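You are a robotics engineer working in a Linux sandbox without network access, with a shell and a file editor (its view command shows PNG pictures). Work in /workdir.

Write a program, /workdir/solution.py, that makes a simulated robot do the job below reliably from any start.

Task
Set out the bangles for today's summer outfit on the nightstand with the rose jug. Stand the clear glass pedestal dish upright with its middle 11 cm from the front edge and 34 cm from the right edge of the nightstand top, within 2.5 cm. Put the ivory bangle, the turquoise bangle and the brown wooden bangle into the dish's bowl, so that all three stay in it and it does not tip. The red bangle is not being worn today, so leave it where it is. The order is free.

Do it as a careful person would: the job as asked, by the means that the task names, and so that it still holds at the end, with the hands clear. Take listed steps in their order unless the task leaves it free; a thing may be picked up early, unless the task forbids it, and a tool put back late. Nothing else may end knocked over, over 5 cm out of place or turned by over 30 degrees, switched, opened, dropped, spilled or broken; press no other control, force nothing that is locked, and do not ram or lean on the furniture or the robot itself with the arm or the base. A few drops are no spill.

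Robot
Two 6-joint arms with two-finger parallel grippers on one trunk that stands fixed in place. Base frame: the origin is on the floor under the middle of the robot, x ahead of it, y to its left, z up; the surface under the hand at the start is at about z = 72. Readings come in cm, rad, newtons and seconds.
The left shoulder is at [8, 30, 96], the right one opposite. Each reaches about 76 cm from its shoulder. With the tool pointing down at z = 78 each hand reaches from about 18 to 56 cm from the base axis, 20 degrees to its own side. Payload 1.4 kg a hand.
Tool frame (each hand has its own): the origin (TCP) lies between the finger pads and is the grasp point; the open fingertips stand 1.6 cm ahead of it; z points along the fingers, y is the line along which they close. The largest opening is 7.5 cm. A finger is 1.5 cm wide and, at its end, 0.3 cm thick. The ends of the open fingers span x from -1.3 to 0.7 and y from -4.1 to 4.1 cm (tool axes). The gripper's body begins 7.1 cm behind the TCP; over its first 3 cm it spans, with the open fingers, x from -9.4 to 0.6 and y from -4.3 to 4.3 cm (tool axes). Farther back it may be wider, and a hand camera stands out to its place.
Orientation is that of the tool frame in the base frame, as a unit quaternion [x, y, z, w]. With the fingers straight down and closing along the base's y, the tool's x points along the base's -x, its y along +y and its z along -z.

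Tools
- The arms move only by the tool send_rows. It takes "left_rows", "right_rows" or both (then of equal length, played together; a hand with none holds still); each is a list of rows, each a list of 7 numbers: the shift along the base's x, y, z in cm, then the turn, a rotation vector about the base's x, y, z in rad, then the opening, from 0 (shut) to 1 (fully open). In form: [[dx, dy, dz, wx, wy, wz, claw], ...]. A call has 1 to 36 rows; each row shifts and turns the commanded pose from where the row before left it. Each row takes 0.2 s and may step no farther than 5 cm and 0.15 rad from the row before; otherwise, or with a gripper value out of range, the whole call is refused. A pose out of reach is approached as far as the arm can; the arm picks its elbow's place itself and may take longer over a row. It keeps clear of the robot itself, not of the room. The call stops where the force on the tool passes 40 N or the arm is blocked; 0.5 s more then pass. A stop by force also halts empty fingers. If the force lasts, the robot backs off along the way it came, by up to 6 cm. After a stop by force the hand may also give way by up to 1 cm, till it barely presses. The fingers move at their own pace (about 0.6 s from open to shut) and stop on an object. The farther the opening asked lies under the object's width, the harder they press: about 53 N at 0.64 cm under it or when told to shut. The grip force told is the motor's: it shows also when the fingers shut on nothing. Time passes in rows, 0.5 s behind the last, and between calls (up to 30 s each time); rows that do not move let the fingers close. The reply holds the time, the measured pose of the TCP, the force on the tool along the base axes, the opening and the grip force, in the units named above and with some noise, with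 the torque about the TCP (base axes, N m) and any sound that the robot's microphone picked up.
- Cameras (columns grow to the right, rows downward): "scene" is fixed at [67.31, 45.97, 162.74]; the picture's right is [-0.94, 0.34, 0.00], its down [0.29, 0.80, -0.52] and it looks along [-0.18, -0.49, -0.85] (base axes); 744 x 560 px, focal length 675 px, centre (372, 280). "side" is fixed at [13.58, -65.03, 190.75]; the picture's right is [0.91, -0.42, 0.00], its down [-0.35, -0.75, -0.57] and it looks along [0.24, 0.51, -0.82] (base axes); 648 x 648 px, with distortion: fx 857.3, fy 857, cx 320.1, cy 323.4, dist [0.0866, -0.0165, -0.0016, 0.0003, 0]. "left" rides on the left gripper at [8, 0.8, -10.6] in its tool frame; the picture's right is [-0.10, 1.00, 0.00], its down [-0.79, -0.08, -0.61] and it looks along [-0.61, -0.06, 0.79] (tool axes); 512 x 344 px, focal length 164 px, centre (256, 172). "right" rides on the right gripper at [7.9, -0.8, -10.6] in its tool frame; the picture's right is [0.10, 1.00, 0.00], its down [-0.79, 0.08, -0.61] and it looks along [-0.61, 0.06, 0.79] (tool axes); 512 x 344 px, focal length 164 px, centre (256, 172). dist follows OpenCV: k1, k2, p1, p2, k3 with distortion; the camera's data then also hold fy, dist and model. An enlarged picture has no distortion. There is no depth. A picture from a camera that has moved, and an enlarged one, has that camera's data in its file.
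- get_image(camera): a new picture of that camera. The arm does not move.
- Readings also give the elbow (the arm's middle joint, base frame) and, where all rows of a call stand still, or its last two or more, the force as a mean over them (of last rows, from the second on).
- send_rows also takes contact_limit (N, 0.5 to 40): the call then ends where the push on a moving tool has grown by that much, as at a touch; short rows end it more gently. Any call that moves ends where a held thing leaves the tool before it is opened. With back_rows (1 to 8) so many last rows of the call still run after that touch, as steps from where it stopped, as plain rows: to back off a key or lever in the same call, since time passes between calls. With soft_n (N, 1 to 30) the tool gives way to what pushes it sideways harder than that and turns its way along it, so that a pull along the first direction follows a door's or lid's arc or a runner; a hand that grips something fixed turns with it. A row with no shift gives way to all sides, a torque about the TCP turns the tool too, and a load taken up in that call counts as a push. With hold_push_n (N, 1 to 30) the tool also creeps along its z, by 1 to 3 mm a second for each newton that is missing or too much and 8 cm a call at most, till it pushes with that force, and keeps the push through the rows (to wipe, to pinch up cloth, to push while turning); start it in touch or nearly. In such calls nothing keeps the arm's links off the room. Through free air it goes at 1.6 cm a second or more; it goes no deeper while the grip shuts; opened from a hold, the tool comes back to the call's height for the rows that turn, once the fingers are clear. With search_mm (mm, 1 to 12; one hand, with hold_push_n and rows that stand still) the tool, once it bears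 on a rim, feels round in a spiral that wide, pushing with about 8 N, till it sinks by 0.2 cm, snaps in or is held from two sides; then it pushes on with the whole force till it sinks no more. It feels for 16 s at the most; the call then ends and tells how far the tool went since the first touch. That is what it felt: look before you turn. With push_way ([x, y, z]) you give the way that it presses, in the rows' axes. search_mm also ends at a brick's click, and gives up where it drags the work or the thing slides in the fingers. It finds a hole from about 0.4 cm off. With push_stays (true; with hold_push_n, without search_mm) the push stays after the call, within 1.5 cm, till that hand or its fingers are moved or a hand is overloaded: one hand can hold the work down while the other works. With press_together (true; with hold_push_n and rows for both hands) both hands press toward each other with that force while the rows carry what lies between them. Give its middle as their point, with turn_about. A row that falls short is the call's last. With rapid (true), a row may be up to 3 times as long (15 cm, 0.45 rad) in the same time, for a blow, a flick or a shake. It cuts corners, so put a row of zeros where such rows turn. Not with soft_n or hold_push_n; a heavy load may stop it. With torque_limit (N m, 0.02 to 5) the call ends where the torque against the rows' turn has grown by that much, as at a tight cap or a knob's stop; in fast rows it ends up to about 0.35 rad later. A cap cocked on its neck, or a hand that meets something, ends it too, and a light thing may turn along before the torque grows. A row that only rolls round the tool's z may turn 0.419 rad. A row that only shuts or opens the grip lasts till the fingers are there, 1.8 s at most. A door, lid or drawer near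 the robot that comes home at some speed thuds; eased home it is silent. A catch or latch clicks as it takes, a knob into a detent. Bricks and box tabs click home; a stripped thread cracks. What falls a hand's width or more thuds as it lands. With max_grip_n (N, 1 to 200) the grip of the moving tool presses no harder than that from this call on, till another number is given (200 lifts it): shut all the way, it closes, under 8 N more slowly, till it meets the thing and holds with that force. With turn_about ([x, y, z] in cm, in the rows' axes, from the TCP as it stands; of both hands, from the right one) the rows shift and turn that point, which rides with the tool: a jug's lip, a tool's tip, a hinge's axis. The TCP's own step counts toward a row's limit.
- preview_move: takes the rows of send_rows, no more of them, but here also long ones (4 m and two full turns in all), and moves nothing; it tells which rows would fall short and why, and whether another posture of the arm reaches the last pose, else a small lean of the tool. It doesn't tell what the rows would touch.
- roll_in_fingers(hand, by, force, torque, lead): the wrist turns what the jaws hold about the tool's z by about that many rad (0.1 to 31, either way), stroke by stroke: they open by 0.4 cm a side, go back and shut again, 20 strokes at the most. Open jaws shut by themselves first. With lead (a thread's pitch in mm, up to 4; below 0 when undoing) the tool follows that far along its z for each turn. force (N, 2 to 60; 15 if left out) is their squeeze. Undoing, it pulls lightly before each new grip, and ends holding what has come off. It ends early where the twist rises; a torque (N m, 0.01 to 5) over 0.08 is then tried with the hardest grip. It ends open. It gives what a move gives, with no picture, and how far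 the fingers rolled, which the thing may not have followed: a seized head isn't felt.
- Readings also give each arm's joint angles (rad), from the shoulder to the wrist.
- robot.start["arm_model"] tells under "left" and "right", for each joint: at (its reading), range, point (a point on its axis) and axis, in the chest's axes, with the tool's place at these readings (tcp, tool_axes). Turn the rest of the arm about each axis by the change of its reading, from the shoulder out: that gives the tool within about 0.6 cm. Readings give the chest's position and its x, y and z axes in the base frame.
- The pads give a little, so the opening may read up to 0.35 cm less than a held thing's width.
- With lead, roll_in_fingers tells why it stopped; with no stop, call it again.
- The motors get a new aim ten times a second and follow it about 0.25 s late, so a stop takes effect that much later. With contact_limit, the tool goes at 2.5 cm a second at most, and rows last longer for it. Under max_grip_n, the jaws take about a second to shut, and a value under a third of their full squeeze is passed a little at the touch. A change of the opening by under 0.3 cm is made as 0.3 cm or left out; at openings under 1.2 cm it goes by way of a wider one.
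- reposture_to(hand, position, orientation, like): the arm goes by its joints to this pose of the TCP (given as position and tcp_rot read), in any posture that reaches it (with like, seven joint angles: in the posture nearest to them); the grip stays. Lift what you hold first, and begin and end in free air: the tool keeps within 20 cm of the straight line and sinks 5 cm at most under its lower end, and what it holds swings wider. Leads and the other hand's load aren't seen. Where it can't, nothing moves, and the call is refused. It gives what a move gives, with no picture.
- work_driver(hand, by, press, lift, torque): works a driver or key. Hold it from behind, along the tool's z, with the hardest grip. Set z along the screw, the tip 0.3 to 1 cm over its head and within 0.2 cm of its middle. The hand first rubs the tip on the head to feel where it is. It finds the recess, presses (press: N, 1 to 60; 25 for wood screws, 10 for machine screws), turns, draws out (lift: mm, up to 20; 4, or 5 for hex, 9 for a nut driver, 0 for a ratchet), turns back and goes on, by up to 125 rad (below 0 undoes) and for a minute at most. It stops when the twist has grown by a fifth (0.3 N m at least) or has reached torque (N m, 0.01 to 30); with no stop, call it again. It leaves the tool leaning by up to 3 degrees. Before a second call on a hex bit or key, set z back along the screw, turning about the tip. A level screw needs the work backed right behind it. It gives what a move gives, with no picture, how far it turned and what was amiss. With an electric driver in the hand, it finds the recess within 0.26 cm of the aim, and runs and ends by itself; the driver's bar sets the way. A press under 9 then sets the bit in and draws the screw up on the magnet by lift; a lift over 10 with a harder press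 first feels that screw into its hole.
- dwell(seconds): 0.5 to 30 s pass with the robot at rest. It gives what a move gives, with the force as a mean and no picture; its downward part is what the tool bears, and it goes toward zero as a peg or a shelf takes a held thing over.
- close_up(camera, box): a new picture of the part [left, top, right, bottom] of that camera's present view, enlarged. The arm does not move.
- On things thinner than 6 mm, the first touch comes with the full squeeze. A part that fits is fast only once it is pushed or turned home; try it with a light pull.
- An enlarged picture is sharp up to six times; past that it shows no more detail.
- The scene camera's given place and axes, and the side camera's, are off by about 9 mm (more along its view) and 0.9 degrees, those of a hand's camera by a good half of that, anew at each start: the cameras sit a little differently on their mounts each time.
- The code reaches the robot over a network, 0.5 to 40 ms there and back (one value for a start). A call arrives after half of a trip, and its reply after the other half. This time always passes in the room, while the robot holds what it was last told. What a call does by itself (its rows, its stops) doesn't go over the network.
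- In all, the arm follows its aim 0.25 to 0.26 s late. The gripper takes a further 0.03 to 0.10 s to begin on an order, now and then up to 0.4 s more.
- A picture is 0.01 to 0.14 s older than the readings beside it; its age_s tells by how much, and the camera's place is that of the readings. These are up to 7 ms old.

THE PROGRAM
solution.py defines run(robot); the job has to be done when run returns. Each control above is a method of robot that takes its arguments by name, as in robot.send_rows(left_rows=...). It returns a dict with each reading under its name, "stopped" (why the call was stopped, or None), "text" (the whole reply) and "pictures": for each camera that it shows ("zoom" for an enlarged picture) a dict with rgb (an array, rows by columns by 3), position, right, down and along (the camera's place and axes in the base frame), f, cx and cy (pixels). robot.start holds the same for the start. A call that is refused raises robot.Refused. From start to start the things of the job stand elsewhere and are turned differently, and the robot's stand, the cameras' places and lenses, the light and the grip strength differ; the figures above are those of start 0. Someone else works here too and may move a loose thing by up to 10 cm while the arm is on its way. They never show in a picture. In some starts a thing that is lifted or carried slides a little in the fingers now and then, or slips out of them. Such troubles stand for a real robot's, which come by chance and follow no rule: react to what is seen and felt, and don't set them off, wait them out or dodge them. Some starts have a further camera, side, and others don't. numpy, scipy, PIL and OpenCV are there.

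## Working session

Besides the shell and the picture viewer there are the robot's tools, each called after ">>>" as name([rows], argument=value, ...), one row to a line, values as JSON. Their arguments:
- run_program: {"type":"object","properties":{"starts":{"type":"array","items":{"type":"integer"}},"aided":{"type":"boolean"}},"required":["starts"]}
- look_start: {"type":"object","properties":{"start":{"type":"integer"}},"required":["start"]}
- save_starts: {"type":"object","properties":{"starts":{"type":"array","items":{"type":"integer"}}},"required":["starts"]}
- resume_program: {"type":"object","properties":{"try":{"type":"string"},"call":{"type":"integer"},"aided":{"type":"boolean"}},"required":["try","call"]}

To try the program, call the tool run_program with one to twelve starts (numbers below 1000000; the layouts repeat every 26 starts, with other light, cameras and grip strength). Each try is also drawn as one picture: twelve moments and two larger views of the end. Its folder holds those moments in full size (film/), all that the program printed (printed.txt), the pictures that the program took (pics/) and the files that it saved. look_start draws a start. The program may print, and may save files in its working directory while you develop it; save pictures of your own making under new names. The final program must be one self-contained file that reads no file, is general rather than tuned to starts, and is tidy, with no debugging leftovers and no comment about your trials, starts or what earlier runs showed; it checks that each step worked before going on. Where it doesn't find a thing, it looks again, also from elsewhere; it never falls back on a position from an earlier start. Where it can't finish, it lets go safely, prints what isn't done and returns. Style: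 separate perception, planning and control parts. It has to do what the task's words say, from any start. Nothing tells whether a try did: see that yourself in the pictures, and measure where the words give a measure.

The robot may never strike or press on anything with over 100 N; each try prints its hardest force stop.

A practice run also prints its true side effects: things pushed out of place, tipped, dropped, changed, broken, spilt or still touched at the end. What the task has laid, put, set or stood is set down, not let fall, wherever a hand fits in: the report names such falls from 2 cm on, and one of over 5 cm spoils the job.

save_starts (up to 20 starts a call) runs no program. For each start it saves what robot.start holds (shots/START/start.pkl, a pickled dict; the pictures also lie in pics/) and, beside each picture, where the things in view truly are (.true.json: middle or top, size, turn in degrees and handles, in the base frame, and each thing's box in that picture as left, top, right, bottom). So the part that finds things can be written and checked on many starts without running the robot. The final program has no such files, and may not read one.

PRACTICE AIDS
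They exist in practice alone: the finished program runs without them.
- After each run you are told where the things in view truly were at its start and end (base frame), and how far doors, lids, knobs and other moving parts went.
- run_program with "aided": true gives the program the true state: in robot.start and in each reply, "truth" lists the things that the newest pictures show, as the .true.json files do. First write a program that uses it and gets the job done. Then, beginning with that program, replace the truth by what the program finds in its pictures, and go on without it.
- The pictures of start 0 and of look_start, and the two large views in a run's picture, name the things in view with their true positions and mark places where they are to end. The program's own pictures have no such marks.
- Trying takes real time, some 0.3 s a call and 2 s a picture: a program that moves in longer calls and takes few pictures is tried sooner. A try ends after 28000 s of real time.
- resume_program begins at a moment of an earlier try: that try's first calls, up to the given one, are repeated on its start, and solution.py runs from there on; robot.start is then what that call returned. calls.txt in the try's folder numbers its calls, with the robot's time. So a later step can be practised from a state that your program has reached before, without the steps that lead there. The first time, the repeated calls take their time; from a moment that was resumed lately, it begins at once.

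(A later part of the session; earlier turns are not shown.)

>>> run_program(starts=[4,5,7,15,17,19,21,23], aided=true)

```text
start 4: the program ran to its end; ended at 251 s after 266 calls; force stops 0; side effects: none; picture: runs/013_start4/film.png
truly, at the start (base frame, cm): glass pedestal dish middle [63.0, -11.5, 78.4], turned -90.0 degrees; right nightstand top top [40.0, -5.5, 72.0], turned -90.0 degrees; ivory bangle middle [37.3, -20.0, 72.5], turned -14.0 degrees; glass compote top [63.0, -11.5, 80.9], turned -90.0 degrees; turquoise bangle middle [35.3, 8.4, 72.5], turned 145.0 degrees; wooden bangle middle [42.0, 25.1, 72.5], turned 49.0 degrees; red bangle middle [37.0, -33.0, 72.6], turned -90.0 degrees; dried petal ball middle [59.5, -30.5, 84.8], turned -90.0 degrees; rose jug middle [60.1, -32.1, 79.0], turned -70.0 degrees; lace doily middle [55.5, -30.5, 72.0], its own corners [[50.0, -20.2, 72.1], [45.2, -36.0, 72.1], [65.8, -36.0, 72.1], [65.9, -25.0, 72.1]], 100% lying open; right bedside lamp middle [57.8, 15.9, 89.4], turned -90.0 degrees; right lamp switch middle [64.2, 11.4, 77.1], turned to 12.0 degrees (shut -12.0, open 12.0); white octagonal photo frame middle [56.6, -1.6, 81.5], turned -93.0 degrees; right felt-lined drawer middle [48.3, -5.5, 64.1], slid to 0.0 (shut 0.0, open 27.0)
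truly, at the end (base frame, cm): glass pedestal dish middle [42.9, -8.0, 78.4], turned -72.0 degrees; right nightstand top top [40.0, -5.5, 72.0], turned -90.0 degrees; ivory bangle middle [42.8, -8.0, 83.1], turned 2.0 degrees; glass compote top [42.9, -8.0, 80.9], turned -72.0 degrees; turquoise bangle middle [42.9, -8.2, 84.1], turned 138.0 degrees; wooden bangle middle [42.6, -8.0, 85.1], turned 14.0 degrees; red bangle middle [37.0, -33.0, 72.6], turned -90.0 degrees; dried petal ball middle [59.5, -30.5, 84.8], turned -90.0 degrees; right bedside lamp middle [57.8, 15.9, 89.4], turned -90.0 degrees; rose jug middle [60.1, -32.1, 79.0], turned -70.0 degrees; white octagonal photo frame middle [56.6, -1.6, 81.5], turned -93.0 degrees; lace doily middle [55.5, -30.5, 72.0], its own corners [[50.0, -20.2, 72.1], [45.2, -36.0, 72.1], [65.8, -36.0, 72.1], [65.9, -25.0, 72.1]], 100% lying open; right lamp switch middle [64.2, 11.4, 77.1], turned to 12.0 degrees (shut -12.0, open 12.0); right felt-lined drawer middle [48.3, -5.5, 64.1], slid to 0.0 (shut 0.0, open 27.0)
truly, parts that move: right lamp switch turns from -12 (shut) to 12 (open) degrees: 12 at the start, 12 to 12 on the way, 12 at the end; right felt-lined drawer slides from 0 (shut) to 270 (open) mm: 0 at the start, 0 to 0 on the way, 0 at the end; right pull-out tray slides from 0 (shut) to 260 (open) mm: 0 at the start, 0 to 0 on the way, 0 at the end; upper right bedside drawer slides from 0 (shut) to 300 (open) mm: 0 at the start, 0 to 0 on the way, 0 at the end
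Done.

start 5: the program ran to its end; ended at 324 s after 353 calls; force stops 0; side effects: none; picture: runs/013_start5/film.png
truly, at the start (base frame, cm): glass pedestal dish middle [68.0, -11.5, 78.4], turned -90.0 degrees; right nightstand top top [45.0, -5.5, 72.0], turned -90.0 degrees; ivory bangle middle [41.6, -20.0, 72.5], turned 176.0 degrees; glass compote top [68.0, -11.5, 80.9], turned -90.0 degrees; turquoise bangle middle [46.4, 5.3, 72.5], turned -3.0 degrees; wooden bangle middle [45.2, 18.8, 72.5], turned -163.0 degrees; red bangle middle [42.0, -33.0, 72.6], turned -90.0 degrees; dried petal ball middle [64.5, -30.5, 84.8], turned -90.0 degrees; lace doily middle [60.5, -30.5, 72.0], its own corners [[55.0, -20.2, 72.1], [50.2, -36.0, 72.1], [70.8, -36.0, 72.1], [70.9, -25.0, 72.1]], 100% lying open; rose jug middle [65.1, -32.1, 79.0], turned -70.0 degrees; right bedside lamp middle [62.8, 15.9, 89.4], turned -90.0 degrees; white octagonal photo frame middle [61.6, -1.6, 81.5], turned -93.0 degrees; right lamp switch middle [69.2, 11.4, 77.1], turned to 12.0 degrees (shut -12.0, open 12.0); right felt-lined drawer middle [53.3, -5.5, 64.1], slid to 0.0 (shut 0.0, open 27.0); right pull-out tray middle [57.8, -5.5, 58.3], slid to 0.0 (shut 0.0, open 26.0)
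truly, at the end (base frame, cm): glass pedestal dish middle [47.6, -9.1, 78.4], turned -79.0 degrees; right nightstand top top [45.0, -5.5, 72.0], turned -90.0 degrees; ivory bangle middle [47.5, -9.1, 83.1], turned -173.0 degrees; glass compote top [47.6, -9.1, 80.9], turned -79.0 degrees; turquoise bangle middle [47.8, -9.5, 84.0], turned -17.0 degrees; wooden bangle middle [47.4, -8.9, 85.1], turned 176.0 degrees; red bangle middle [42.0, -33.0, 72.6], turned -90.0 degrees; dried petal ball middle [64.5, -30.5, 84.8], turned -90.0 degrees; right bedside lamp middle [62.8, 15.9, 89.4], turned -90.0 degrees; rose jug middle [65.1, -32.1, 79.0], turned -70.0 degrees; white octagonal photo frame middle [61.6, -1.6, 81.5], turned -93.0 degrees; lace doily middle [60.5, -30.5, 72.0], its own corners [[55.0, -20.2, 72.1], [50.2, -36.0, 72.1], [70.8, -36.0, 72.1], [70.9, -25.0, 72.1]], 100% lying open; right lamp switch middle [69.2, 11.4, 77.1], turned to 12.0 degrees (shut -12.0, open 12.0); right felt-lined drawer middle [53.3, -5.5, 64.1], slid to 0.0 (shut 0.0, open 27.0)
truly, parts that move: right lamp switch turns from -12 (shut) to 12 (open) degrees: 12 at the start, 12 to 12 on the way, 12 at the end; right felt-lined drawer slides from 0 (shut) to 270 (open) mm: 0 at the start, 0 to 0 on the way, 0 at the end; right pull-out tray slides from 0 (shut) to 260 (open) mm: 0 at the start, 0 to 0 on the way, 0 at the end; upper right bedside drawer slides from 0 (shut) to 300 (open) mm: 0 at the start, 0 to 0 on the way, 0 at the end
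Done.

start 7: the program ran to its end; ended at 301 s after 308 calls; force stops 0; side effects: none; picture: runs/013_start7/film.png
truly, at the start (base frame, cm): glass pedestal dish middle [68.0, -11.5, 78.4], turned -90.0 degrees; right nightstand top top [45.0, -5.5, 72.0], turned -90.0 degrees; ivory bangle middle [40.5, -20.7, 72.5], turned 131.0 degrees; glass compote top [68.0, -11.5, 80.9], turned -90.0 degrees; turquoise bangle middle [40.8, 4.1, 72.5], turned -176.0 degrees; wooden bangle middle [43.1, 20.0, 72.5], turned 57.0 degrees; red bangle middle [42.0, -33.0, 72.6], turned -90.0 degrees; dried petal ball middle [64.5, -30.5, 84.8], turned -90.0 degrees; lace doily middle [60.5, -30.5, 72.0], its own corners [[55.0, -20.2, 72.1], [50.2, -36.0, 72.1], [70.8, -36.0, 72.1], [70.9, -25.0, 72.1]], 100% lying open; rose jug middle [65.1, -32.1, 79.0], turned -70.0 degrees; right bedside lamp middle [62.8, 15.9, 89.4], turned -90.0 degrees; white octagonal photo frame middle [61.6, -1.6, 81.5], turned -93.0 degrees; right lamp switch middle [69.2, 11.4, 77.1], turned to 12.0 degrees (shut -12.0, open 12.0); right felt-lined drawer middle [53.3, -5.5, 64.1], slid to 0.0 (shut 0.0, open 27.0); right pull-out tray middle [57.8, -5.5, 58.3], slid to 0.0 (shut 0.0, open 26.0)
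truly, at the end (base frame, cm): glass pedestal dish middle [47.8, -8.2, 78.4], turned -76.0 degrees; right nightstand top top [45.0, -5.5, 72.0], turned -90.0 degrees; ivory bangle middle [47.6, -8.0, 83.1], turned 118.0 degrees; glass compote top [47.8, -8.2, 80.9], turned -76.0 degrees; turquoise bangle middle [48.0, -8.4, 84.0], turned 166.0 degrees; wooden bangle middle [47.6, -7.9, 85.1], turned 33.0 degrees; red bangle middle [42.0, -33.0, 72.6], turned -90.0 degrees; dried petal ball middle [64.5, -30.5, 84.8], turned -90.0 degrees; right bedside lamp middle [62.8, 15.9, 89.4], turned -90.0 degrees; rose jug middle [65.1, -32.1, 79.0], turned -70.0 degrees; white octagonal photo frame middle [61.6, -1.6, 81.5], turned -93.0 degrees; lace doily middle [60.5, -30.5, 72.0], its own corners [[55.0, -20.2, 72.1], [50.2, -36.0, 72.1], [70.8, -36.0, 72.1], [70.9, -25.0, 72.1]], 100% lying open; right lamp switch middle [69.2, 11.4, 77.1], turned to 12.0 degrees (shut -12.0, open 12.0); right felt-lined drawer middle [53.3, -5.5, 64.1], slid to 0.0 (shut 0.0, open 27.0)
truly, parts that move: right lamp switch turns from -12 (shut) to 12 (open) degrees: 12 at the start, 12 to 12 on the way, 12 at the end; right felt-lined drawer slides from 0 (shut) to 270 (open) mm: 0 at the start, 0 to 0 on the way, 0 at the end; right pull-out tray slides from 0 (shut) to 260 (open) mm: 0 at the start, 0 to 0 on the way, 0 at the end; upper right bedside drawer slides from 0 (shut) to 300 (open) mm: 0 at the start, 0 to 0 on the way, 0 at the end
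Trouble: stopped in row 10 (right hand): the held thing left the tool; the commanded pose is now the measured one
Done.

start 15: the program ran to its end; ended at 129 s after 111 calls; force stops 0; side effects: glass compote tipped; picture: runs/013_start15/film.png
truly, at the start (base frame, cm): glass pedestal dish middle [63.0, -11.5, 78.4], turned -90.0 degrees; right nightstand top top [40.0, -5.5, 72.0], turned -90.0 degrees; ivory bangle middle [34.1, -23.1, 72.5], turned -92.0 degrees; glass compote top [63.0, -11.5, 80.9], turned -90.0 degrees; turquoise bangle middle [35.5, 9.4, 72.5], turned 90.0 degrees; wooden bangle middle [38.2, 23.2, 72.5], turned 56.0 degrees; red bangle middle [37.0, -33.0, 72.6], turned -90.0 degrees; dried petal ball middle [59.5, -30.5, 84.8], turned -90.0 degrees; rose jug middle [60.1, -32.1, 79.0], turned -70.0 degrees; lace doily middle [55.5, -30.5, 72.0], its own corners [[50.0, -20.2, 72.1], [45.2, -36.0, 72.1], [65.8, -36.0, 72.1], [65.9, -25.0, 72.1]], 100% lying open; right bedside lamp middle [57.8, 15.9, 89.4], turned -90.0 degrees; right lamp switch middle [64.2, 11.4, 77.1], turned to 12.0 degrees (shut -12.0, open 12.0); white octagonal photo frame middle [56.6, -1.6, 81.5], turned -93.0 degrees; right felt-lined drawer middle [48.3, -5.5, 64.1], slid to 0.0 (shut 0.0, open 27.0)
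truly, at the end (base frame, cm): glass pedestal dish middle [54.8, -15.6, 76.2], turned -85.0 degrees; right nightstand top top [40.0, -5.5, 72.0], turned -90.0 degrees; ivory bangle middle [34.1, -23.1, 72.5], turned -92.0 degrees; glass compote top [52.4, -15.9, 76.7], turned -85.0 degrees; turquoise bangle middle [35.5, 9.4, 72.5], turned 90.0 degrees; wooden bangle middle [38.2, 23.2, 72.5], turned 56.0 degrees; red bangle middle [37.0, -33.0, 72.6], turned -90.0 degrees; dried petal ball middle [59.5, -30.5, 84.8], turned -90.0 degrees; right bedside lamp middle [57.8, 15.9, 89.4], turned -90.0 degrees; rose jug middle [60.1, -32.1, 79.0], turned -70.0 degrees; white octagonal photo frame middle [56.6, -1.6, 81.5], turned -93.0 degrees; lace doily middle [55.5, -30.5, 72.0], its own corners [[50.0, -20.2, 72.1], [45.2, -36.0, 72.1], [65.8, -36.0, 72.1], [65.9, -25.0, 72.1]], 100% lying open; right lamp switch middle [64.2, 11.4, 77.1], turned to 12.0 degrees (shut -12.0, open 12.0); right felt-lined drawer middle [48.3, -5.5, 64.1], slid to 0.0 (shut 0.0, open 27.0)
truly, parts that move: right lamp switch turns from -12 (shut) to 12 (open) degrees: 12 at the start, 12 to 12 on the way, 12 at the end; right felt-lined drawer slides from 0 (shut) to 270 (open) mm: 0 at the start, 0 to 0 on the way, 0 at the end; right pull-out tray slides from 0 (shut) to 260 (open) mm: 0 at the start, 0 to 0 on the way, 0 at the end; upper right bedside drawer slides from 0 (shut) to 300 (open) mm: 0 at the start, 0 to 0 on the way, 0 at the end
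Trouble: stopped in row 10 (right hand): the held thing left the tool; the commanded pose is now the measured one
Trouble: the right hand does not get to its place
Trouble: the right hand does not get to its place
Not done: the dish was not found; the ivory bangle is not in the bowl; the turquoise bangle is not in the bowl; the wooden bangle is not in the bowl

start 17: the program ran to its end; ended at 269 s after 290 calls; force stops 0; side effects: none; picture: runs/013_start17/film.png
truly, at the start (base frame, cm): glass pedestal dish middle [73.0, -1.5, 78.4], turned -90.0 degrees; right nightstand top top [50.0, 4.5, 72.0], turned -90.0 degrees; ivory bangle middle [44.0, -12.8, 72.5], turned 84.0 degrees; glass compote top [73.0, -1.5, 80.9], turned -90.0 degrees; turquoise bangle middle [52.1, 14.6, 72.5], turned 178.0 degrees; wooden bangle middle [45.6, 26.4, 72.5], turned -127.0 degrees; red bangle middle [47.0, -23.0, 72.6], turned -90.0 degrees; right bedside lamp middle [67.8, 25.9, 89.4], turned -90.0 degrees; dried petal ball middle [69.5, -20.5, 84.8], turned -90.0 degrees; lace doily middle [65.5, -20.5, 72.0], its own corners [[60.0, -10.2, 72.1], [55.2, -26.0, 72.1], [75.8, -26.0, 72.1], [75.9, -15.0, 72.1]], 100% lying open; rose jug middle [70.1, -22.1, 79.0], turned -70.0 degrees; white octagonal photo frame middle [66.6, 8.4, 81.5], turned -93.0 degrees; right lamp switch middle [74.2, 21.4, 77.1], turned to 12.0 degrees (shut -12.0, open 12.0); right felt-lined drawer middle [58.3, 4.5, 64.1], slid to 0.0 (shut 0.0, open 27.0)
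truly, at the end (base frame, cm): glass pedestal dish middle [52.0, 2.3, 78.4], turned -66.0 degrees; right nightstand top top [50.0, 4.5, 72.0], turned -90.0 degrees; ivory bangle middle [52.1, 2.2, 83.1], turned 103.0 degrees; glass compote top [52.0, 2.3, 80.9], turned -66.0 degrees; turquoise bangle middle [51.7, 2.3, 84.1], turned 146.0 degrees; wooden bangle middle [51.7, 2.6, 85.1], turned -149.0 degrees; red bangle middle [47.0, -23.0, 72.6], turned -90.0 degrees; dried petal ball middle [69.5, -20.5, 84.8], turned -90.0 degrees; right bedside lamp middle [67.8, 25.9, 89.4], turned -90.0 degrees; white octagonal photo frame middle [66.6, 8.4, 81.5], turned -93.0 degrees; rose jug middle [70.1, -22.1, 79.0], turned -70.0 degrees; lace doily middle [65.5, -20.5, 72.0], its own corners [[60.0, -10.2, 72.1], [55.2, -26.0, 72.1], [75.8, -26.0, 72.1], [75.9, -15.0, 72.1]], 100% lying open
truly, parts that move: right lamp switch turns from -12 (shut) to 12 (open) degrees: 12 at the start, 12 to 12 on the way, 12 at the end; right felt-lined drawer slides from 0 (shut) to 270 (open) mm: 0 at the start, 0 to 0 on the way, 0 at the end; right pull-out tray slides from 0 (shut) to 260 (open) mm: 0 at the start, 0 to 0 on the way, 0 at the end; upper right bedside drawer slides from 0 (shut) to 300 (open) mm: 0 at the start, 0 to 0 on the way, 0 at the end
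Done.

start 19: the program ran to its end; ended at 436 s after 421 calls; force stops 0; side effects: none; picture: runs/013_start19/film.png
truly, at the start (base frame, cm): glass pedestal dish middle [68.0, -6.5, 78.4], turned -90.0 degrees; right nightstand top top [45.0, -0.5, 72.0], turned -90.0 degrees; ivory bangle middle [41.1, -15.3, 72.5], turned 112.0 degrees; glass compote top [68.0, -6.5, 80.9], turned -90.0 degrees; turquoise bangle middle [42.1, 7.4, 72.5], turned -93.0 degrees; wooden bangle middle [44.7, 17.3, 72.5], turned -93.0 degrees; red bangle middle [42.0, -28.0, 72.6], turned -90.0 degrees; dried petal ball middle [64.5, -25.5, 84.8], turned -90.0 degrees; right bedside lamp middle [62.8, 20.9, 89.4], turned -90.0 degrees; lace doily middle [60.5, -25.5, 72.0], its own corners [[55.0, -15.2, 72.1], [50.2, -31.0, 72.1], [70.8, -31.0, 72.1], [70.9, -20.0, 72.1]], 100% lying open; rose jug middle [65.1, -27.1, 79.0], turned -70.0 degrees; white octagonal photo frame middle [61.6, 3.4, 81.5], turned -93.0 degrees; right lamp switch middle [69.2, 16.4, 77.1], turned to 12.0 degrees (shut -12.0, open 12.0); right felt-lined drawer middle [53.3, -0.5, 64.1], slid to 0.0 (shut 0.0, open 27.0)
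truly, at the end (base frame, cm): glass pedestal dish middle [68.0, -6.5, 78.4], turned -90.0 degrees; right nightstand top top [45.0, -0.5, 72.0], turned -90.0 degrees; ivory bangle middle [41.1, -15.3, 72.5], turned 112.0 degrees; glass compote top [68.0, -6.5, 80.9], turned -90.0 degrees; turquoise bangle middle [42.1, 7.4, 72.5], turned -93.0 degrees; wooden bangle middle [44.7, 17.3, 72.5], turned -93.0 degrees; red bangle middle [42.0, -28.0, 72.6], turned -90.0 degrees; dried petal ball middle [64.5, -25.5, 84.8], turned -90.0 degrees; right bedside lamp middle [62.8, 20.9, 89.4], turned -90.0 degrees; rose jug middle [65.1, -27.1, 79.0], turned -70.0 degrees; white octagonal photo frame middle [61.6, 3.4, 81.5], turned -93.0 degrees; lace doily middle [60.5, -25.5, 72.0], its own corners [[55.0, -15.2, 72.1], [50.2, -31.0, 72.1], [70.8, -31.0, 72.1], [70.9, -20.0, 72.1]], 100% lying open; right lamp switch middle [69.2, 16.4, 77.1], turned to 12.0 degrees (shut -12.0, open 12.0)
truly, parts that move: right lamp switch turns from -12 (shut) to 12 (open) degrees: 12 at the start, 12 to 12 on the way, 12 at the end; right felt-lined drawer slides from 0 (shut) to 270 (open) mm: 0 at the start, 0 to 0 on the way, 0 at the end; right pull-out tray slides from 0 (shut) to 260 (open) mm: 0 at the start, 0 to 0 on the way, 0 at the end
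Trouble: the dish is not where it was
Trouble: the dish is not where it was
Trouble: the dish is not where it was
Trouble: the dish is not where it was
Trouble: the dish is not where it was
Trouble: the dish is not where it was
Trouble: the dish is not where it was
Trouble: the dish is not where it was
Trouble: the dish is not where it was
Trouble: the dish is not where it was
Trouble: the dish is not where it was
Trouble: the dish is not where it was
Trouble: the dish is not where it was
Trouble: the dish is not where it was
Trouble: the dish is not where it was
Trouble: the dish is not where it was
Not done: the ivory bangle is not in the bowl; the turquoise bangle is not in the bowl; the wooden bangle is not in the bowl; the dish stands 21.4 cm from its place

start 21: the program ran to its end; ended at 275 s after 295 calls; force stops 0; side effects: none; picture: runs/013_start21/film.png
truly, at the start (base frame, cm): glass pedestal dish middle [68.0, -11.5, 78.4], turned -90.0 degrees; right nightstand top top [45.0, -5.5, 72.0], turned -90.0 degrees; ivory bangle middle [42.1, -20.1, 72.5], turned -166.0 degrees; glass compote top [68.0, -11.5, 80.9], turned -90.0 degrees; turquoise bangle middle [40.8, 4.0, 72.5], turned 146.0 degrees; wooden bangle middle [43.9, 17.9, 72.5], turned 135.0 degrees; red bangle middle [42.0, -33.0, 72.6], turned -90.0 degrees; dried petal ball middle [64.5, -30.5, 84.8], turned -90.0 degrees; lace doily middle [60.5, -30.5, 72.0], its own corners [[55.0, -20.2, 72.1], [50.2, -36.0, 72.1], [70.8, -36.0, 72.1], [70.9, -25.0, 72.1]], 100% lying open; rose jug middle [65.1, -32.1, 79.0], turned -70.0 degrees; right bedside lamp middle [62.8, 15.9, 89.4], turned -90.0 degrees; white octagonal photo frame middle [61.6, -1.6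, 81.5], turned -93.0 degrees; right felt-lined drawer middle [53.3, -5.5, 64.1], slid to 0.0 (shut 0.0, open 27.0); right pull-out tray middle [57.8, -5.5, 58.3], slid to 0.0 (shut 0.0, open 26.0)
truly, at the end (base frame, cm): glass pedestal dish middle [47.7, -8.4, 78.4], turned -80.0 degrees; right nightstand top top [45.0, -5.5, 72.0], turned -90.0 degrees; ivory bangle middle [47.6, -8.4, 83.1], turned -151.0 degrees; glass compote top [47.7, -8.4, 80.9], turned -80.0 degrees; turquoise bangle middle [47.2, -8.7, 84.1], turned 136.0 degrees; wooden bangle middle [47.5, -8.1, 85.1], turned 112.0 degrees; red bangle middle [42.0, -33.0, 72.6], turned -90.0 degrees; dried petal ball middle [64.5, -30.5, 84.8], turned -90.0 degrees; right bedside lamp middle [62.8, 15.9, 89.4], turned -90.0 degrees; rose jug middle [65.1, -32.1, 79.0], turned -70.0 degrees; white octagonal photo frame middle [61.6, -1.6, 81.5], turned -93.0 degrees; lace doily middle [60.5, -30.5, 72.0], its own corners [[55.0, -20.2, 72.1], [50.2, -36.0, 72.1], [70.8, -36.0, 72.1], [70.9, -25.0, 72.1]], 100% lying open; right felt-lined drawer middle [53.3, -5.5, 64.1], slid to 0.0 (shut 0.0, open 27.0)
truly, parts that move: right felt-lined drawer slides from 0 (shut) to 270 (open) mm: 0 at the start, 0 to 0 on the way, 0 at the end; right pull-out tray slides from 0 (shut) to 260 (open) mm: 0 at the start, 0 to 0 on the way, 0 at the end; upper right bedside drawer slides from 0 (shut) to 300 (open) mm: 0 at the start, 0 to 0 on the way, 0 at the end
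Trouble: the dish has moved
Done.

start 23: the program ran to its end; ended at 330 s after 345 calls; force stops 0; side effects: none; picture: runs/013_start23/film.png
truly, at the start (base frame, cm): glass pedestal dish middle [68.0, -6.5, 78.4], turned -90.0 degrees; right nightstand top top [45.0, -0.5, 72.0], turned -90.0 degrees; ivory bangle middle [40.4, -15.0, 72.5], turned -7.0 degrees; glass compote top [68.0, -6.5, 80.9], turned -90.0 degrees; turquoise bangle middle [42.6, 8.9, 72.5], turned 75.0 degrees; wooden bangle middle [45.8, 25.1, 72.5], turned 117.0 degrees; red bangle middle [42.0, -28.0, 72.6], turned -90.0 degrees; dried petal ball middle [64.5, -25.5, 84.8], turned -90.0 degrees; right bedside lamp middle [62.8, 20.9, 89.4], turned -90.0 degrees; lace doily middle [60.5, -25.5, 72.0], its own corners [[55.0, -15.2, 72.1], [50.2, -31.0, 72.1], [70.8, -31.0, 72.1], [70.9, -20.0, 72.1]], 100% lying open; rose jug middle [65.1, -27.1, 79.0], turned -70.0 degrees; white octagonal photo frame middle [61.6, 3.4, 81.5], turned -93.0 degrees; right lamp switch middle [69.2, 16.4, 77.1], turned to 12.0 degrees (shut -12.0, open 12.0)
truly, at the end (base frame, cm): glass pedestal dish middle [47.4, -3.1, 78.4], turned -75.0 degrees; right nightstand top top [45.0, -0.5, 72.0], turned -90.0 degrees; ivory bangle middle [47.3, -3.1, 83.1], turned -4.0 degrees; glass compote top [47.4, -3.1, 80.9], turned -75.0 degrees; turquoise bangle middle [47.2, -3.3, 84.1], turned 62.0 degrees; wooden bangle middle [47.4, -3.0, 85.1], turned 89.0 degrees; red bangle middle [42.0, -28.0, 72.6], turned -90.0 degrees; dried petal ball middle [64.5, -25.5, 84.8], turned -90.0 degrees; right bedside lamp middle [62.8, 20.9, 89.4], turned -90.0 degrees; white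 octagonal photo frame middle [61.5, 3.4, 81.5], turned -94.0 degrees; rose jug middle [65.1, -27.1, 79.0], turned -70.0 degrees; lace doily middle [60.5, -25.5, 72.1], its own corners [[55.0, -15.3, 72.5], [50.2, -31.0, 72.1], [70.8, -31.0, 72.1], [70.8, -20.0, 72.1]], 100% lying open; right lamp switch middle [69.2, 16.4, 77.1], turned to 12.0 degrees (shut -12.0, open 12.0)
truly, parts that move: right lamp switch turns from -12 (shut) to 12 (open) degrees: 12 at the start, 12 to 12 on the way, 12 at the end; right felt-lined drawer slides from 0 (shut) to 270 (open) mm: 0 at the start, 0 to 0 on the way, 0 at the end; right pull-out tray slides from 0 (shut) to 260 (open) mm: 0 at the start, 0 to 0 on the way, 0 at the end; upper right bedside drawer slides from 0 (shut) to 300 (open) mm: 0 at the start, 0 to 0 on the way, 0 at the end
Trouble: the dish is not where it was
Done.
```

```bash
cd /workdir && grep real runs/013_*/log.txt; echo == 15; grep -v "  locate" runs/013_start15/log.txt | cut -c1-220 | tail -n +9 | head -24; awk '$1>=46 && $1<=75' runs/013_start15/moves.txt | cut -c1-200; grep -A3 "left the tool" runs/013_start15/texts.txt | cut -c1-900 | head -8
```

```text
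runs/013_start15/log.txt:[111 129s] real 210 cpu 35 MB 267
runs/013_start17/log.txt:[290 269s] real 396 cpu 42 MB 254
runs/013_start19/log.txt:[421 436s] real 545 cpu 72 MB 254
runs/013_start21/log.txt:[295 275s] real 412 cpu 47 MB 258
runs/013_start23/log.txt:[345 330s] real 512 cpu 51 MB 261
runs/013_start4/log.txt:[266 250s] real 384 cpu 44 MB 263
runs/013_start5/log.txt:[353 323s] real 490 cpu 50 MB 264
runs/013_start7/log.txt:[308 301s] real 444 cpu 49 MB 254
== 15
[25 20s]   way [ 59.5 -15.4  85.8] [array([ 48.3, -24.3,  85.8]), array([ 42.6, -17.7,  85.8]), array([ 39.4, -12.9,  85.4])] cost 152 clear 1.0
[25 20s] PLAN dish right 0.6 0.6 1.0 3.5
[28 45s]   way [ 35.1 -22.8  99.9] [array([ 40.8, -20.2,  97. ]), array([ 46.5, -17.6,  94.1]), array([ 52.2, -15.1,  91.2])] cost 22 clear 5.2
[32 48s] track dish True [ 62.99 -11.69  72.03] 0.75 cam [ 0.06 -0.55 -0.04] [ 0.2 -0.1  0.3] TRUE [63.0, -11.5, 78.4] 0
[37 52s] track dish True [ 63.05 -11.74  72.04] 0.67 cam [-0.13  0.17 -0.08] [-0.3 -0.3  0.3] TRUE [63.0, -11.5, 78.4] 0
[41 54s] track dish True [ 62.96 -11.69  72.04] 0.64 cam [-0.01 -0.03  0.07] [0.2 0.2 0.1] TRUE [63.0, -11.5, 78.4] 0
[53 66s] held 0.64 [ 6.94 -1.66 11.17] d [ 0.23  0.65 -0.14] lean 3.0 TRUE [63.0, -11.4, 80.1] 3
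[53 66s] pinched tool [ 59.35 -15.09  86.04] err [-0.06 -0.17 -0.06] [ 0.6 -0.1  0.1] gap 0.35 TRUE [63.0, -11.4, 80.1] 3
[53 66s]   way [ 59.7 -14.6  85.7] [array([ 55.5, -20.8,  85.7]), array([ 47.2, -21.9,  85.7]), array([ 39.5, -12.8,  85.3])] cost 104 clear 0.9
[54 69s] STOP stopped in row 10 (right hand): the held thing left the tool; the commanded pose is now the measured one
[54 69s] Trouble: stopped in row 10 (right hand): the held thing left the tool; the commanded pose is now the measured one
[54 69s] before let go [ 60.38 -16.11  75.53] tilt 3.6 TRUE [59.6, -15.8, 78.4] 0
[56 71s] let go tool [ 56.51 -20.23  87.52] err [-0.06 -0.17 -0.06] [ 0.6 -0.1  0.1] gap 3.6 TRUE [59.6, -15.8, 78.4] 0 TRUE [59.6, -15.8, 78.4] 0
[57 73s]   way [ 52.5 -20.6  91.5] [array([ 46.6, -21.4,  94.3]), array([ 40.8, -22.2,  97.2]), array([ 35., -23., 100.])] cost 21 clear 5.9
[60 77s]   way [ 32.3  35.1 100. ] [array([ 33.2,  31.1, 100. ]), array([ 34.1,  27. , 100. ]), array([ 35.,  23., 100.])] cost 13 clear 10.4
[67 81s] update 4 views; woode[38.5 23.1]0.77 red b[ 37.  -33.1]0.81 turqu[35.7  9.3]0.83 ivory[ 34.1 -23.2]0.86 night[ 31.  -42.6]0.56 photo[52.1 -1.5]0.73 jug[ 59.5 -30.7]0.56 lamp[57.9 15.8]0.58 dish[ 59.7 -16. ]0.68 
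[67 81s]   way [ 54.7 -15.2  85.6] [array([ 46.6, -18. ,  85.6]), array([ 41.5, -15.1,  85.6]), array([37.1, -9.2, 85.2])] cost 52 clear 2.1
[67 81s]   way [ 54.9 -17.2  85.4] [array([ 49.1, -19.1,  85.4]), array([ 44.1, -18.2,  85.4]), array([37.2, -9.3, 85. ])] cost 51 clear 2.2
[67 81s]   way [ 55.  -14.5  85.4] [array([ 46.8, -17.4,  85.4]), array([ 41.6, -14.4,  85.4]), array([37.1, -8.5, 85. ])] cost 52 clear 2.1
[67 81s]   way [ 55.6 -18.8  85.4] [array([ 47.9, -21.5,  85.4]), array([ 43.1, -18.5,  85.4]), array([ 39. , -12.4,  85. ])] cost 50 clear 2.1
[67 81s]   way [ 55.  -14.2  85.6] [array([ 46.8, -17. ,  85.6]), array([ 41.6, -14.1,  85.6]), array([37.1, -8.2, 85.2])] cost 52 clear 2.1
[67 81s]   way [ 55.8 -19.1  85.6] [array([ 48. , -21.8,  85.6]), array([ 43.2, -18.8,  85.6]), array([ 39.2, -12.7,  85.2])] cost 50 clear 2.1
[67 81s] PLAN dish right 0.6 0.6 -1.0 3.4
[70 88s]   way [ 34.8 -23.   99.9] [array([ 39.4, -21.7,  97. ]), array([ 44.1, -20.3,  94.1]), array([ 48.7, -19. ,  91.2])] cost 18 clear 6.8
46 58.3 r n=1 cmd [0.07 0.07 0.35] [-0.3 -0.   0. ] got [-0.24 -0.07 -0.13] at [ 58.96 -15.    83.82] F [-1.1 -1.5 -2.5] gap 3.6 ([63.0, -11.5, 78.4], 0)
47 59.0 r n=1 cmd [0.31 0.14 0.48] [ 0.3 -0.9 -0.1] got [0.3  0.09 0.47] at [ 59.26 -14.91  84.29] F [ 1.6  0.  -2.9] gap 3.6 ([63.0, -11.5, 78.4], 0)
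48 61.5 r n=1 cmd [0. 0. 0.] [0. 0. 0.] got [ 0.05 -0.02  0.18] at [ 59.31 -14.93  84.47] F [ 3.2  0.4 -0.2] gap 0.35 ([62.9, -11.3, 78.6], 3)
49 62.2 r n=1 cmd [0. 0. 0.] [0. 0. 0.] got [0. 0. 0.] at [ 59.31 -14.93  84.47] F [2.7 0.5 0. ] gap 0.35 ([62.9, -11.3, 78.6], 3)
50 63.4 r n=3 cmd [0.  0.  1.4] [0. 0. 0.] got [-0.53 -0.17  0.11] at [ 58.78 -15.1   84.58] F [-1.5 -0.4 -4.5] gap 0.35 ([62.2, -11.5, 78.5], 2)
51 64.5 r n=3 cmd [0.53 0.17 1.29] [ 0.4 -1.5  0.1] got [0.25 0.03 0.75] at [ 59.03 -15.07  85.33] F [-0.2 -0.4 -4.2] gap 0.35 ([62.5, -11.6, 79.2], 2)
52 65.5 r n=2 cmd [0.28 0.14 0.54] [ 0.8 -1.3 -0.1] got [0.38 0.15 0.77] at [ 59.41 -14.92  86.1 ] F [ 6.8  1.2 -4. ] gap 0.35 ([63.0, -11.4, 80.1], 3)
54 69.2 r n=10 cmd [-3.89 -5.67 -0.33] [-2.2  1.7  4.4] got [-2.84 -5.12  1.48] at [ 56.57 -20.04  87.58] F [-0.7  0.3 -0.4] gap 0.0 ([59.6, -15.8, 78.4], 0)
55 70.1 r n=1 cmd [0. 0. 0.] [0. 0. 0.] got [ 0.   -0.02  0.  ] at [ 56.57 -20.06  87.58] F [-0.5 -0.2 -0.3] gap 3.6 ([59.6, -15.8, 78.4], 0)
56 70.8 r n=1 cmd [0. 0. 0.] [0. 0. 0.] got [0. 0. 0.] at [ 56.57 -20.06  87.58] F [-0.1  0.2 -0.1] gap 3.6 ([59.6, -15.8, 78.4], 0)
57 73.0 r n=8 cmd [-4.38 -0.22  4.1 ] [0. 0. 0.] got [-4.05 -0.36  3.97] at [ 52.52 -20.42  91.55] F [ 3.9  0.5 -1.4] gap 3.6 ([59.6, -15.8, 78.4], 0)
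58 75.5 r n=9 cmd [-17.46  -2.41   8.51] [-31.5  11.9  47.6] got [-17.78  -2.54   8.17] at [ 34.74 -22.96  99.72] F [-0.2 -1.1 -1.9] gap 3.6 ([59.6, -15.8, 78.4], 0)
59 76.5 r n=1 cmd [0. 0. 0.] [0. 0. 0.] got [-0.01 -0.01  0.11] at [ 34.73 -22.97  99.83] F [ 1.  -0.4 -0.8] gap 7.5 ([59.6, -15.8, 78.4], 0)
60 77.2 r n=1 cmd [0. 0. 0.] [0. 0. 0.] got [0.   0.03 0.  ] at [ 34.73 -22.94  99.83] F [-0.2  0.3 -2.4] gap 7.5 ([59.6, -15.8, 78.4], 0)
61 79.3 l n=6 cmd [  2.69 -12.13  -0.04] [-0.2  0.4 -0.4] got [  2.31 -12.06  -0.31] at [ 34.34  22.99 100.06] F [-4.   2.7 -4.3] gap 7.5 ([59.6, -15.8, 78.4], 0)
62 80.1 l n=1 cmd [0. 0. 0.] [0. 0. 0.] got [ 0.06 -0.01  0.03] at [ 34.4   22.98 100.09] F [-2.7  1.  -3.3] gap 7.5 ([59.6, -15.8, 78.4], 0)
63 80.8 l n=1 cmd [0. 0. 0.] [0. 0. 0.] got [0.   0.   0.01] at [ 34.4   22.98 100.1 ] F [-1.2  1.7  0.2] gap 7.5 ([59.6, -15.8, 78.4], 0)
68 85.5 l n=5 cmd [-2.68 11.91  0.19] [ 0.2 -0.2 -0.1] got [-2.61 11.97  0.11] at [ 31.79  34.95 100.21] F [ 0.2 -1.5 -1.1] gap 7.5 ([59.6, -15.8, 78.4], 0)
69 87.5 r n=1 cmd [0. 0. 0.] [0. 0. 0.] got [ 0.05 -0.02  0.05] at [ 34.78 -22.96  99.88] F [ 1.2 -0.2 -0.9] gap 3.6 ([59.6, -15.8, 78.4], 0)
70 88.2 r n=1 cmd [0. 0. 0.] [0. 0. 0.] got [0. 0. 0.] at [ 34.78 -22.96  99.88] F [ 0.9  0.3 -0.3] gap 3.6 ([59.6, -15.8, 78.4], 0)
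71 90.8 r n=9 cmd [13.89  4.01 -8.68] [-21.9 -26.2  56.6] got [13.66  4.19 -7.89] at [ 48.44 -18.77  91.99] F [-0.7  1.   1.9] gap 3.6 ([59.6, -15.8, 78.4], 0)
72 91.5 r n=1 cmd [ 0.23 -0.18 -0.79] [ 0.   0.9 -0. ] got [-0.02 -0.15 -1.21] at [ 48.42 -18.92  90.78] F [-3.   0.   0.4] gap 3.6 ([59.6, -15.8, 78.4], 0)
73 92.3 r n=1 cmd [ 0.25 -0.03  0.42] [ 0.  -0.8 -0. ] got [0.21 0.   0.28] at [ 48.63 -18.92  91.06] F [-4.5  0.5 -2. ] gap 3.6 ([59.6, -15.8, 78.4], 0)
stopped in row 10 (right hand): the held thing left the tool; the commanded pose is now the measured one
55 clock: 70.1
left_position: [31.95, 35.02, 100.31]
left_tcp_rot: [0.105, 0.957, -0.048, 0.264]
```

```bash
cd /workdir && echo == 7;  grep -v "  locate" runs/013_start7/log.txt | cut -c1-220 | grep -B6 -A6 STOP; n=$(grep STOP runs/013_start7/log.txt | tr -d '[' | awk '{print $1}'); awk -v n=$n '$1>=n-8 && $1<=n+5' runs/013_start7/moves.txt | cut -c1-200; echo == 19; sed -n 3,30p runs/013_start19/log.txt | grep -v "  way" | cut -c1-200 | head -8
```

```text
== 7
[35 50s] track dish True [ 68.09 -11.73  71.94] 0.67 cam [ 0.23 -1.1  -0.13] [ 0.2 -0.1  0.8] TRUE [68.0, -11.5, 78.4] 0
[39 53s] track dish True [ 68.07 -11.72  71.96] 0.59 cam [-0.21  0.01  0.07] [ 0.  -0.2  0.6] TRUE [68.0, -11.5, 78.4] 0
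[45 57s] track dish True [ 67.99 -11.76  71.97] 0.60 cam [-0.09 -0.14 -0.17] [-0.5 -0.2  0.4] TRUE [68.0, -11.5, 78.4] 0
[58 70s] held 0.55 [ 6.59 -1.76 10.94] d [ 0.13  0.47 -0.26] lean 1.7 TRUE [67.9, -11.4, 79.9] 4
[58 70s] pinched tool [ 64.22 -14.99  85.52] err [-0.   -0.74 -0.16] [2.7 0.5 0.3] gap 0.42 TRUE [67.9, -11.4, 79.9] 4
[58 70s]   way [ 64.5 -14.8  85.3] [array([ 60.2, -20.6,  85.3]), array([ 50.2, -21.8,  84.9]), array([ 44.2, -12.7,  84.8])] cost 91 clear 1.2
[59 74s] STOP stopped in row 10 (right hand): the held thing left the tool; the commanded pose is now the measured one
[59 74s] Trouble: stopped in row 10 (right hand): the held thing left the tool; the commanded pose is now the measured one
[59 74s] before let go [ 65.17 -16.24  75.56] tilt 3.4 TRUE [64.7, -15.6, 78.4] 0
[61 76s] let go tool [ 61.2  -20.23  87.21] err [-0.   -0.74 -0.16] [2.7 0.5 0.3] gap 3.59 TRUE [64.7, -15.6, 78.4] 0 TRUE [64.7, -15.6, 78.4] 0
[62 78s]   way [ 57.1 -20.5  91.1] [array([ 49.7, -21.3,  94. ]), array([ 42.4, -22.2,  97. ]), array([ 35., -23., 100.])] cost 26 clear 6.1
[65 82s]   way [ 32.2  35.2 100.2] [array([ 33.2,  31.1, 100.1]), array([ 34.1,  27.1, 100.1]), array([ 35.,  23., 100.])] cost 13 clear 15.4
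[72 85s] update 4 views; woode[43.3 19.8]0.82 red b[ 42.1 -33.1]0.79 ivory[ 40.6 -20.8]0.92 turqu[40.9  3.9]0.86 night[ 36.  -42.6]0.59 photo[57.1 -1.5]0.73 jug[ 64.6 -30.7]0.50 lamp[63.  15.8]0.53 dish[ 64.8 -15.8]0.61 
51 62.0 r n=1 cmd [0.04 0.05 0.18] [-0.1 -0.2  0.3] got [0.04 0.03 0.1 ] at [ 64.17 -14.3   84.25] F [ 0.4  0.9 -1. ] gap 3.59 ([68.0, -11.5, 78.4], 0)
52 64.6 r n=1 cmd [0. 0. 0.] [0. 0. 0.] got [-0.03  0.02 -0.01] at [ 64.14 -14.28  84.24] F [-1.3  0.3 -0.1] gap 0.42 ([67.8, -11.4, 78.6], 3)
53 65.3 r n=1 cmd [0. 0. 0.] [0. 0. 0.] got [0.   0.   0.01] at [ 64.14 -14.28  84.25] F [-0.7 -0.4  0.2] gap 0.42 ([67.8, -11.4, 78.6], 3)
54 66.5 r n=3 cmd [0.  0.  1.4] [0. 0. 0.] got [-0.3  -0.1   0.08] at [ 63.84 -14.38  84.33] F [-1.2  0.2 -4. ] gap 0.42 ([67.4, -11.5, 78.5], 2)
55 67.6 r n=3 cmd [0.3  0.1  1.32] [ 0.4 -1.2 -0.1] got [-0.31 -0.2   0.17] at [ 63.53 -14.58  84.5 ] F [-4.1 -1.1 -2.7] gap 0.42 ([67.0, -11.6, 78.6], 1)
56 68.8 r n=3 cmd [0.61 0.3  1.15] [ 0.8 -2.  -0. ] got [0.34 0.22 0.88] at [ 63.87 -14.36  85.38] F [-1.   0.2 -4.1] gap 0.42 ([67.4, -11.5, 79.5], 2)
57 69.5 r n=1 cmd [0.27 0.08 0.27] [ 0.5 -0.9 -0.2] got [0.35 0.11 0.3 ] at [ 64.22 -14.25  85.68] F [-0.4  0.1 -3.1] gap 0.42 ([67.9, -11.4, 79.9], 4)
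59 73.8 r n=10 cmd [-4.   -5.65 -0.22] [-0.9  1.4  3.7] got [-3.05 -5.24  1.64] at [ 61.17 -19.49  87.32] F [0.1 0.4 0. ] gap 0.0 ([64.7, -15.6, 78.4], 0)
60 74.8 r n=1 cmd [0. 0. 0.] [0. 0. 0.] got [ 0.04 -0.05  0.03] at [ 61.21 -19.54  87.35] F [-4.7  0.  -0.3] gap 3.59 ([64.7, -15.6, 78.4], 0)
61 75.5 r n=1 cmd [0. 0. 0.] [0. 0. 0.] got [-0.01  0.05  0.02] at [ 61.2  -19.49  87.37] F [ 0.   0.7 -0.3] gap 3.59 ([64.7, -15.6, 78.4], 0)
62 77.7 r n=8 cmd [-4.39 -0.19  4.08] [0. 0. 0.] got [-4.08 -0.25  3.86] at [ 57.12 -19.74  91.23] F [ 6.3  0.8 -0.2] gap 3.59 ([64.7, -15.6, 78.4], 0)
63 80.2 r n=9 cmd [-22.12  -2.52   8.93] [-33.   12.   49.5] got [-22.08  -2.5    9.11] at [ 35.04 -22.24 100.34] F [ 1.7 -1.   0. ] gap 3.59 ([64.7, -15.6, 78.4], 0)
64 81.1 r n=1 cmd [0. 0. 0.] [0. 0. 0.] got [-0.11  0.02  0.01] at [ 34.93 -22.22 100.35] F [1.4 0.5 0.8] gap 7.5 ([64.7, -15.6, 78.4], 0)
== 19
[25 18s] update 9 views; woode[45.6 17.3]0.84 turqu[43.   7.3]0.89 red b[ 42.8 -28.1]0.90 ivory[ 41.9 -15.4]0.94 night[ 36.7 -37.4]0.76 photo[57.9  3.5]0.78 jug[ 65.3 -25.7]0.57 lamp[63.7 20.8]0.59 di
[25 18s] PLAN dish right 0.6 0.85 1.0 8.1
[33 48s]   locate tool [56.4  -8.36 90.2 ] err [-0.07  0.52  1.87] [ 4.1 -6.5 -1.6] gap 3.6
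[34 48s] track dish False [68.82 -6.65 71.97] 0.29 cam [-0.53 -0.06  0.71] [ 1.2 -0.3  0.4] TRUE [68.0, -6.5, 78.4] 0
[34 48s] Trouble: the dish is not where it was
[47 60s] update 4 views; woode[45.7 17.3]0.78 turqu[43.   7.4]0.90 red b[ 42.8 -28.1]0.88 ivory[ 41.9 -15.4]0.93 night[ 36.7 -37.4]0.60 photo[57.9  3.5]0.69 jug[ 65.3 -25.7]0.55 lamp[63.7 20.8]0.58 di
[47 60s] PLAN dish right 0.6 0.85 1.0 8.1
[54 70s]   locate tool [56.4  -8.54 90.17] err [-0.05  0.51  1.85] [ 4.  -6.6 -1.7] gap 3.6
```

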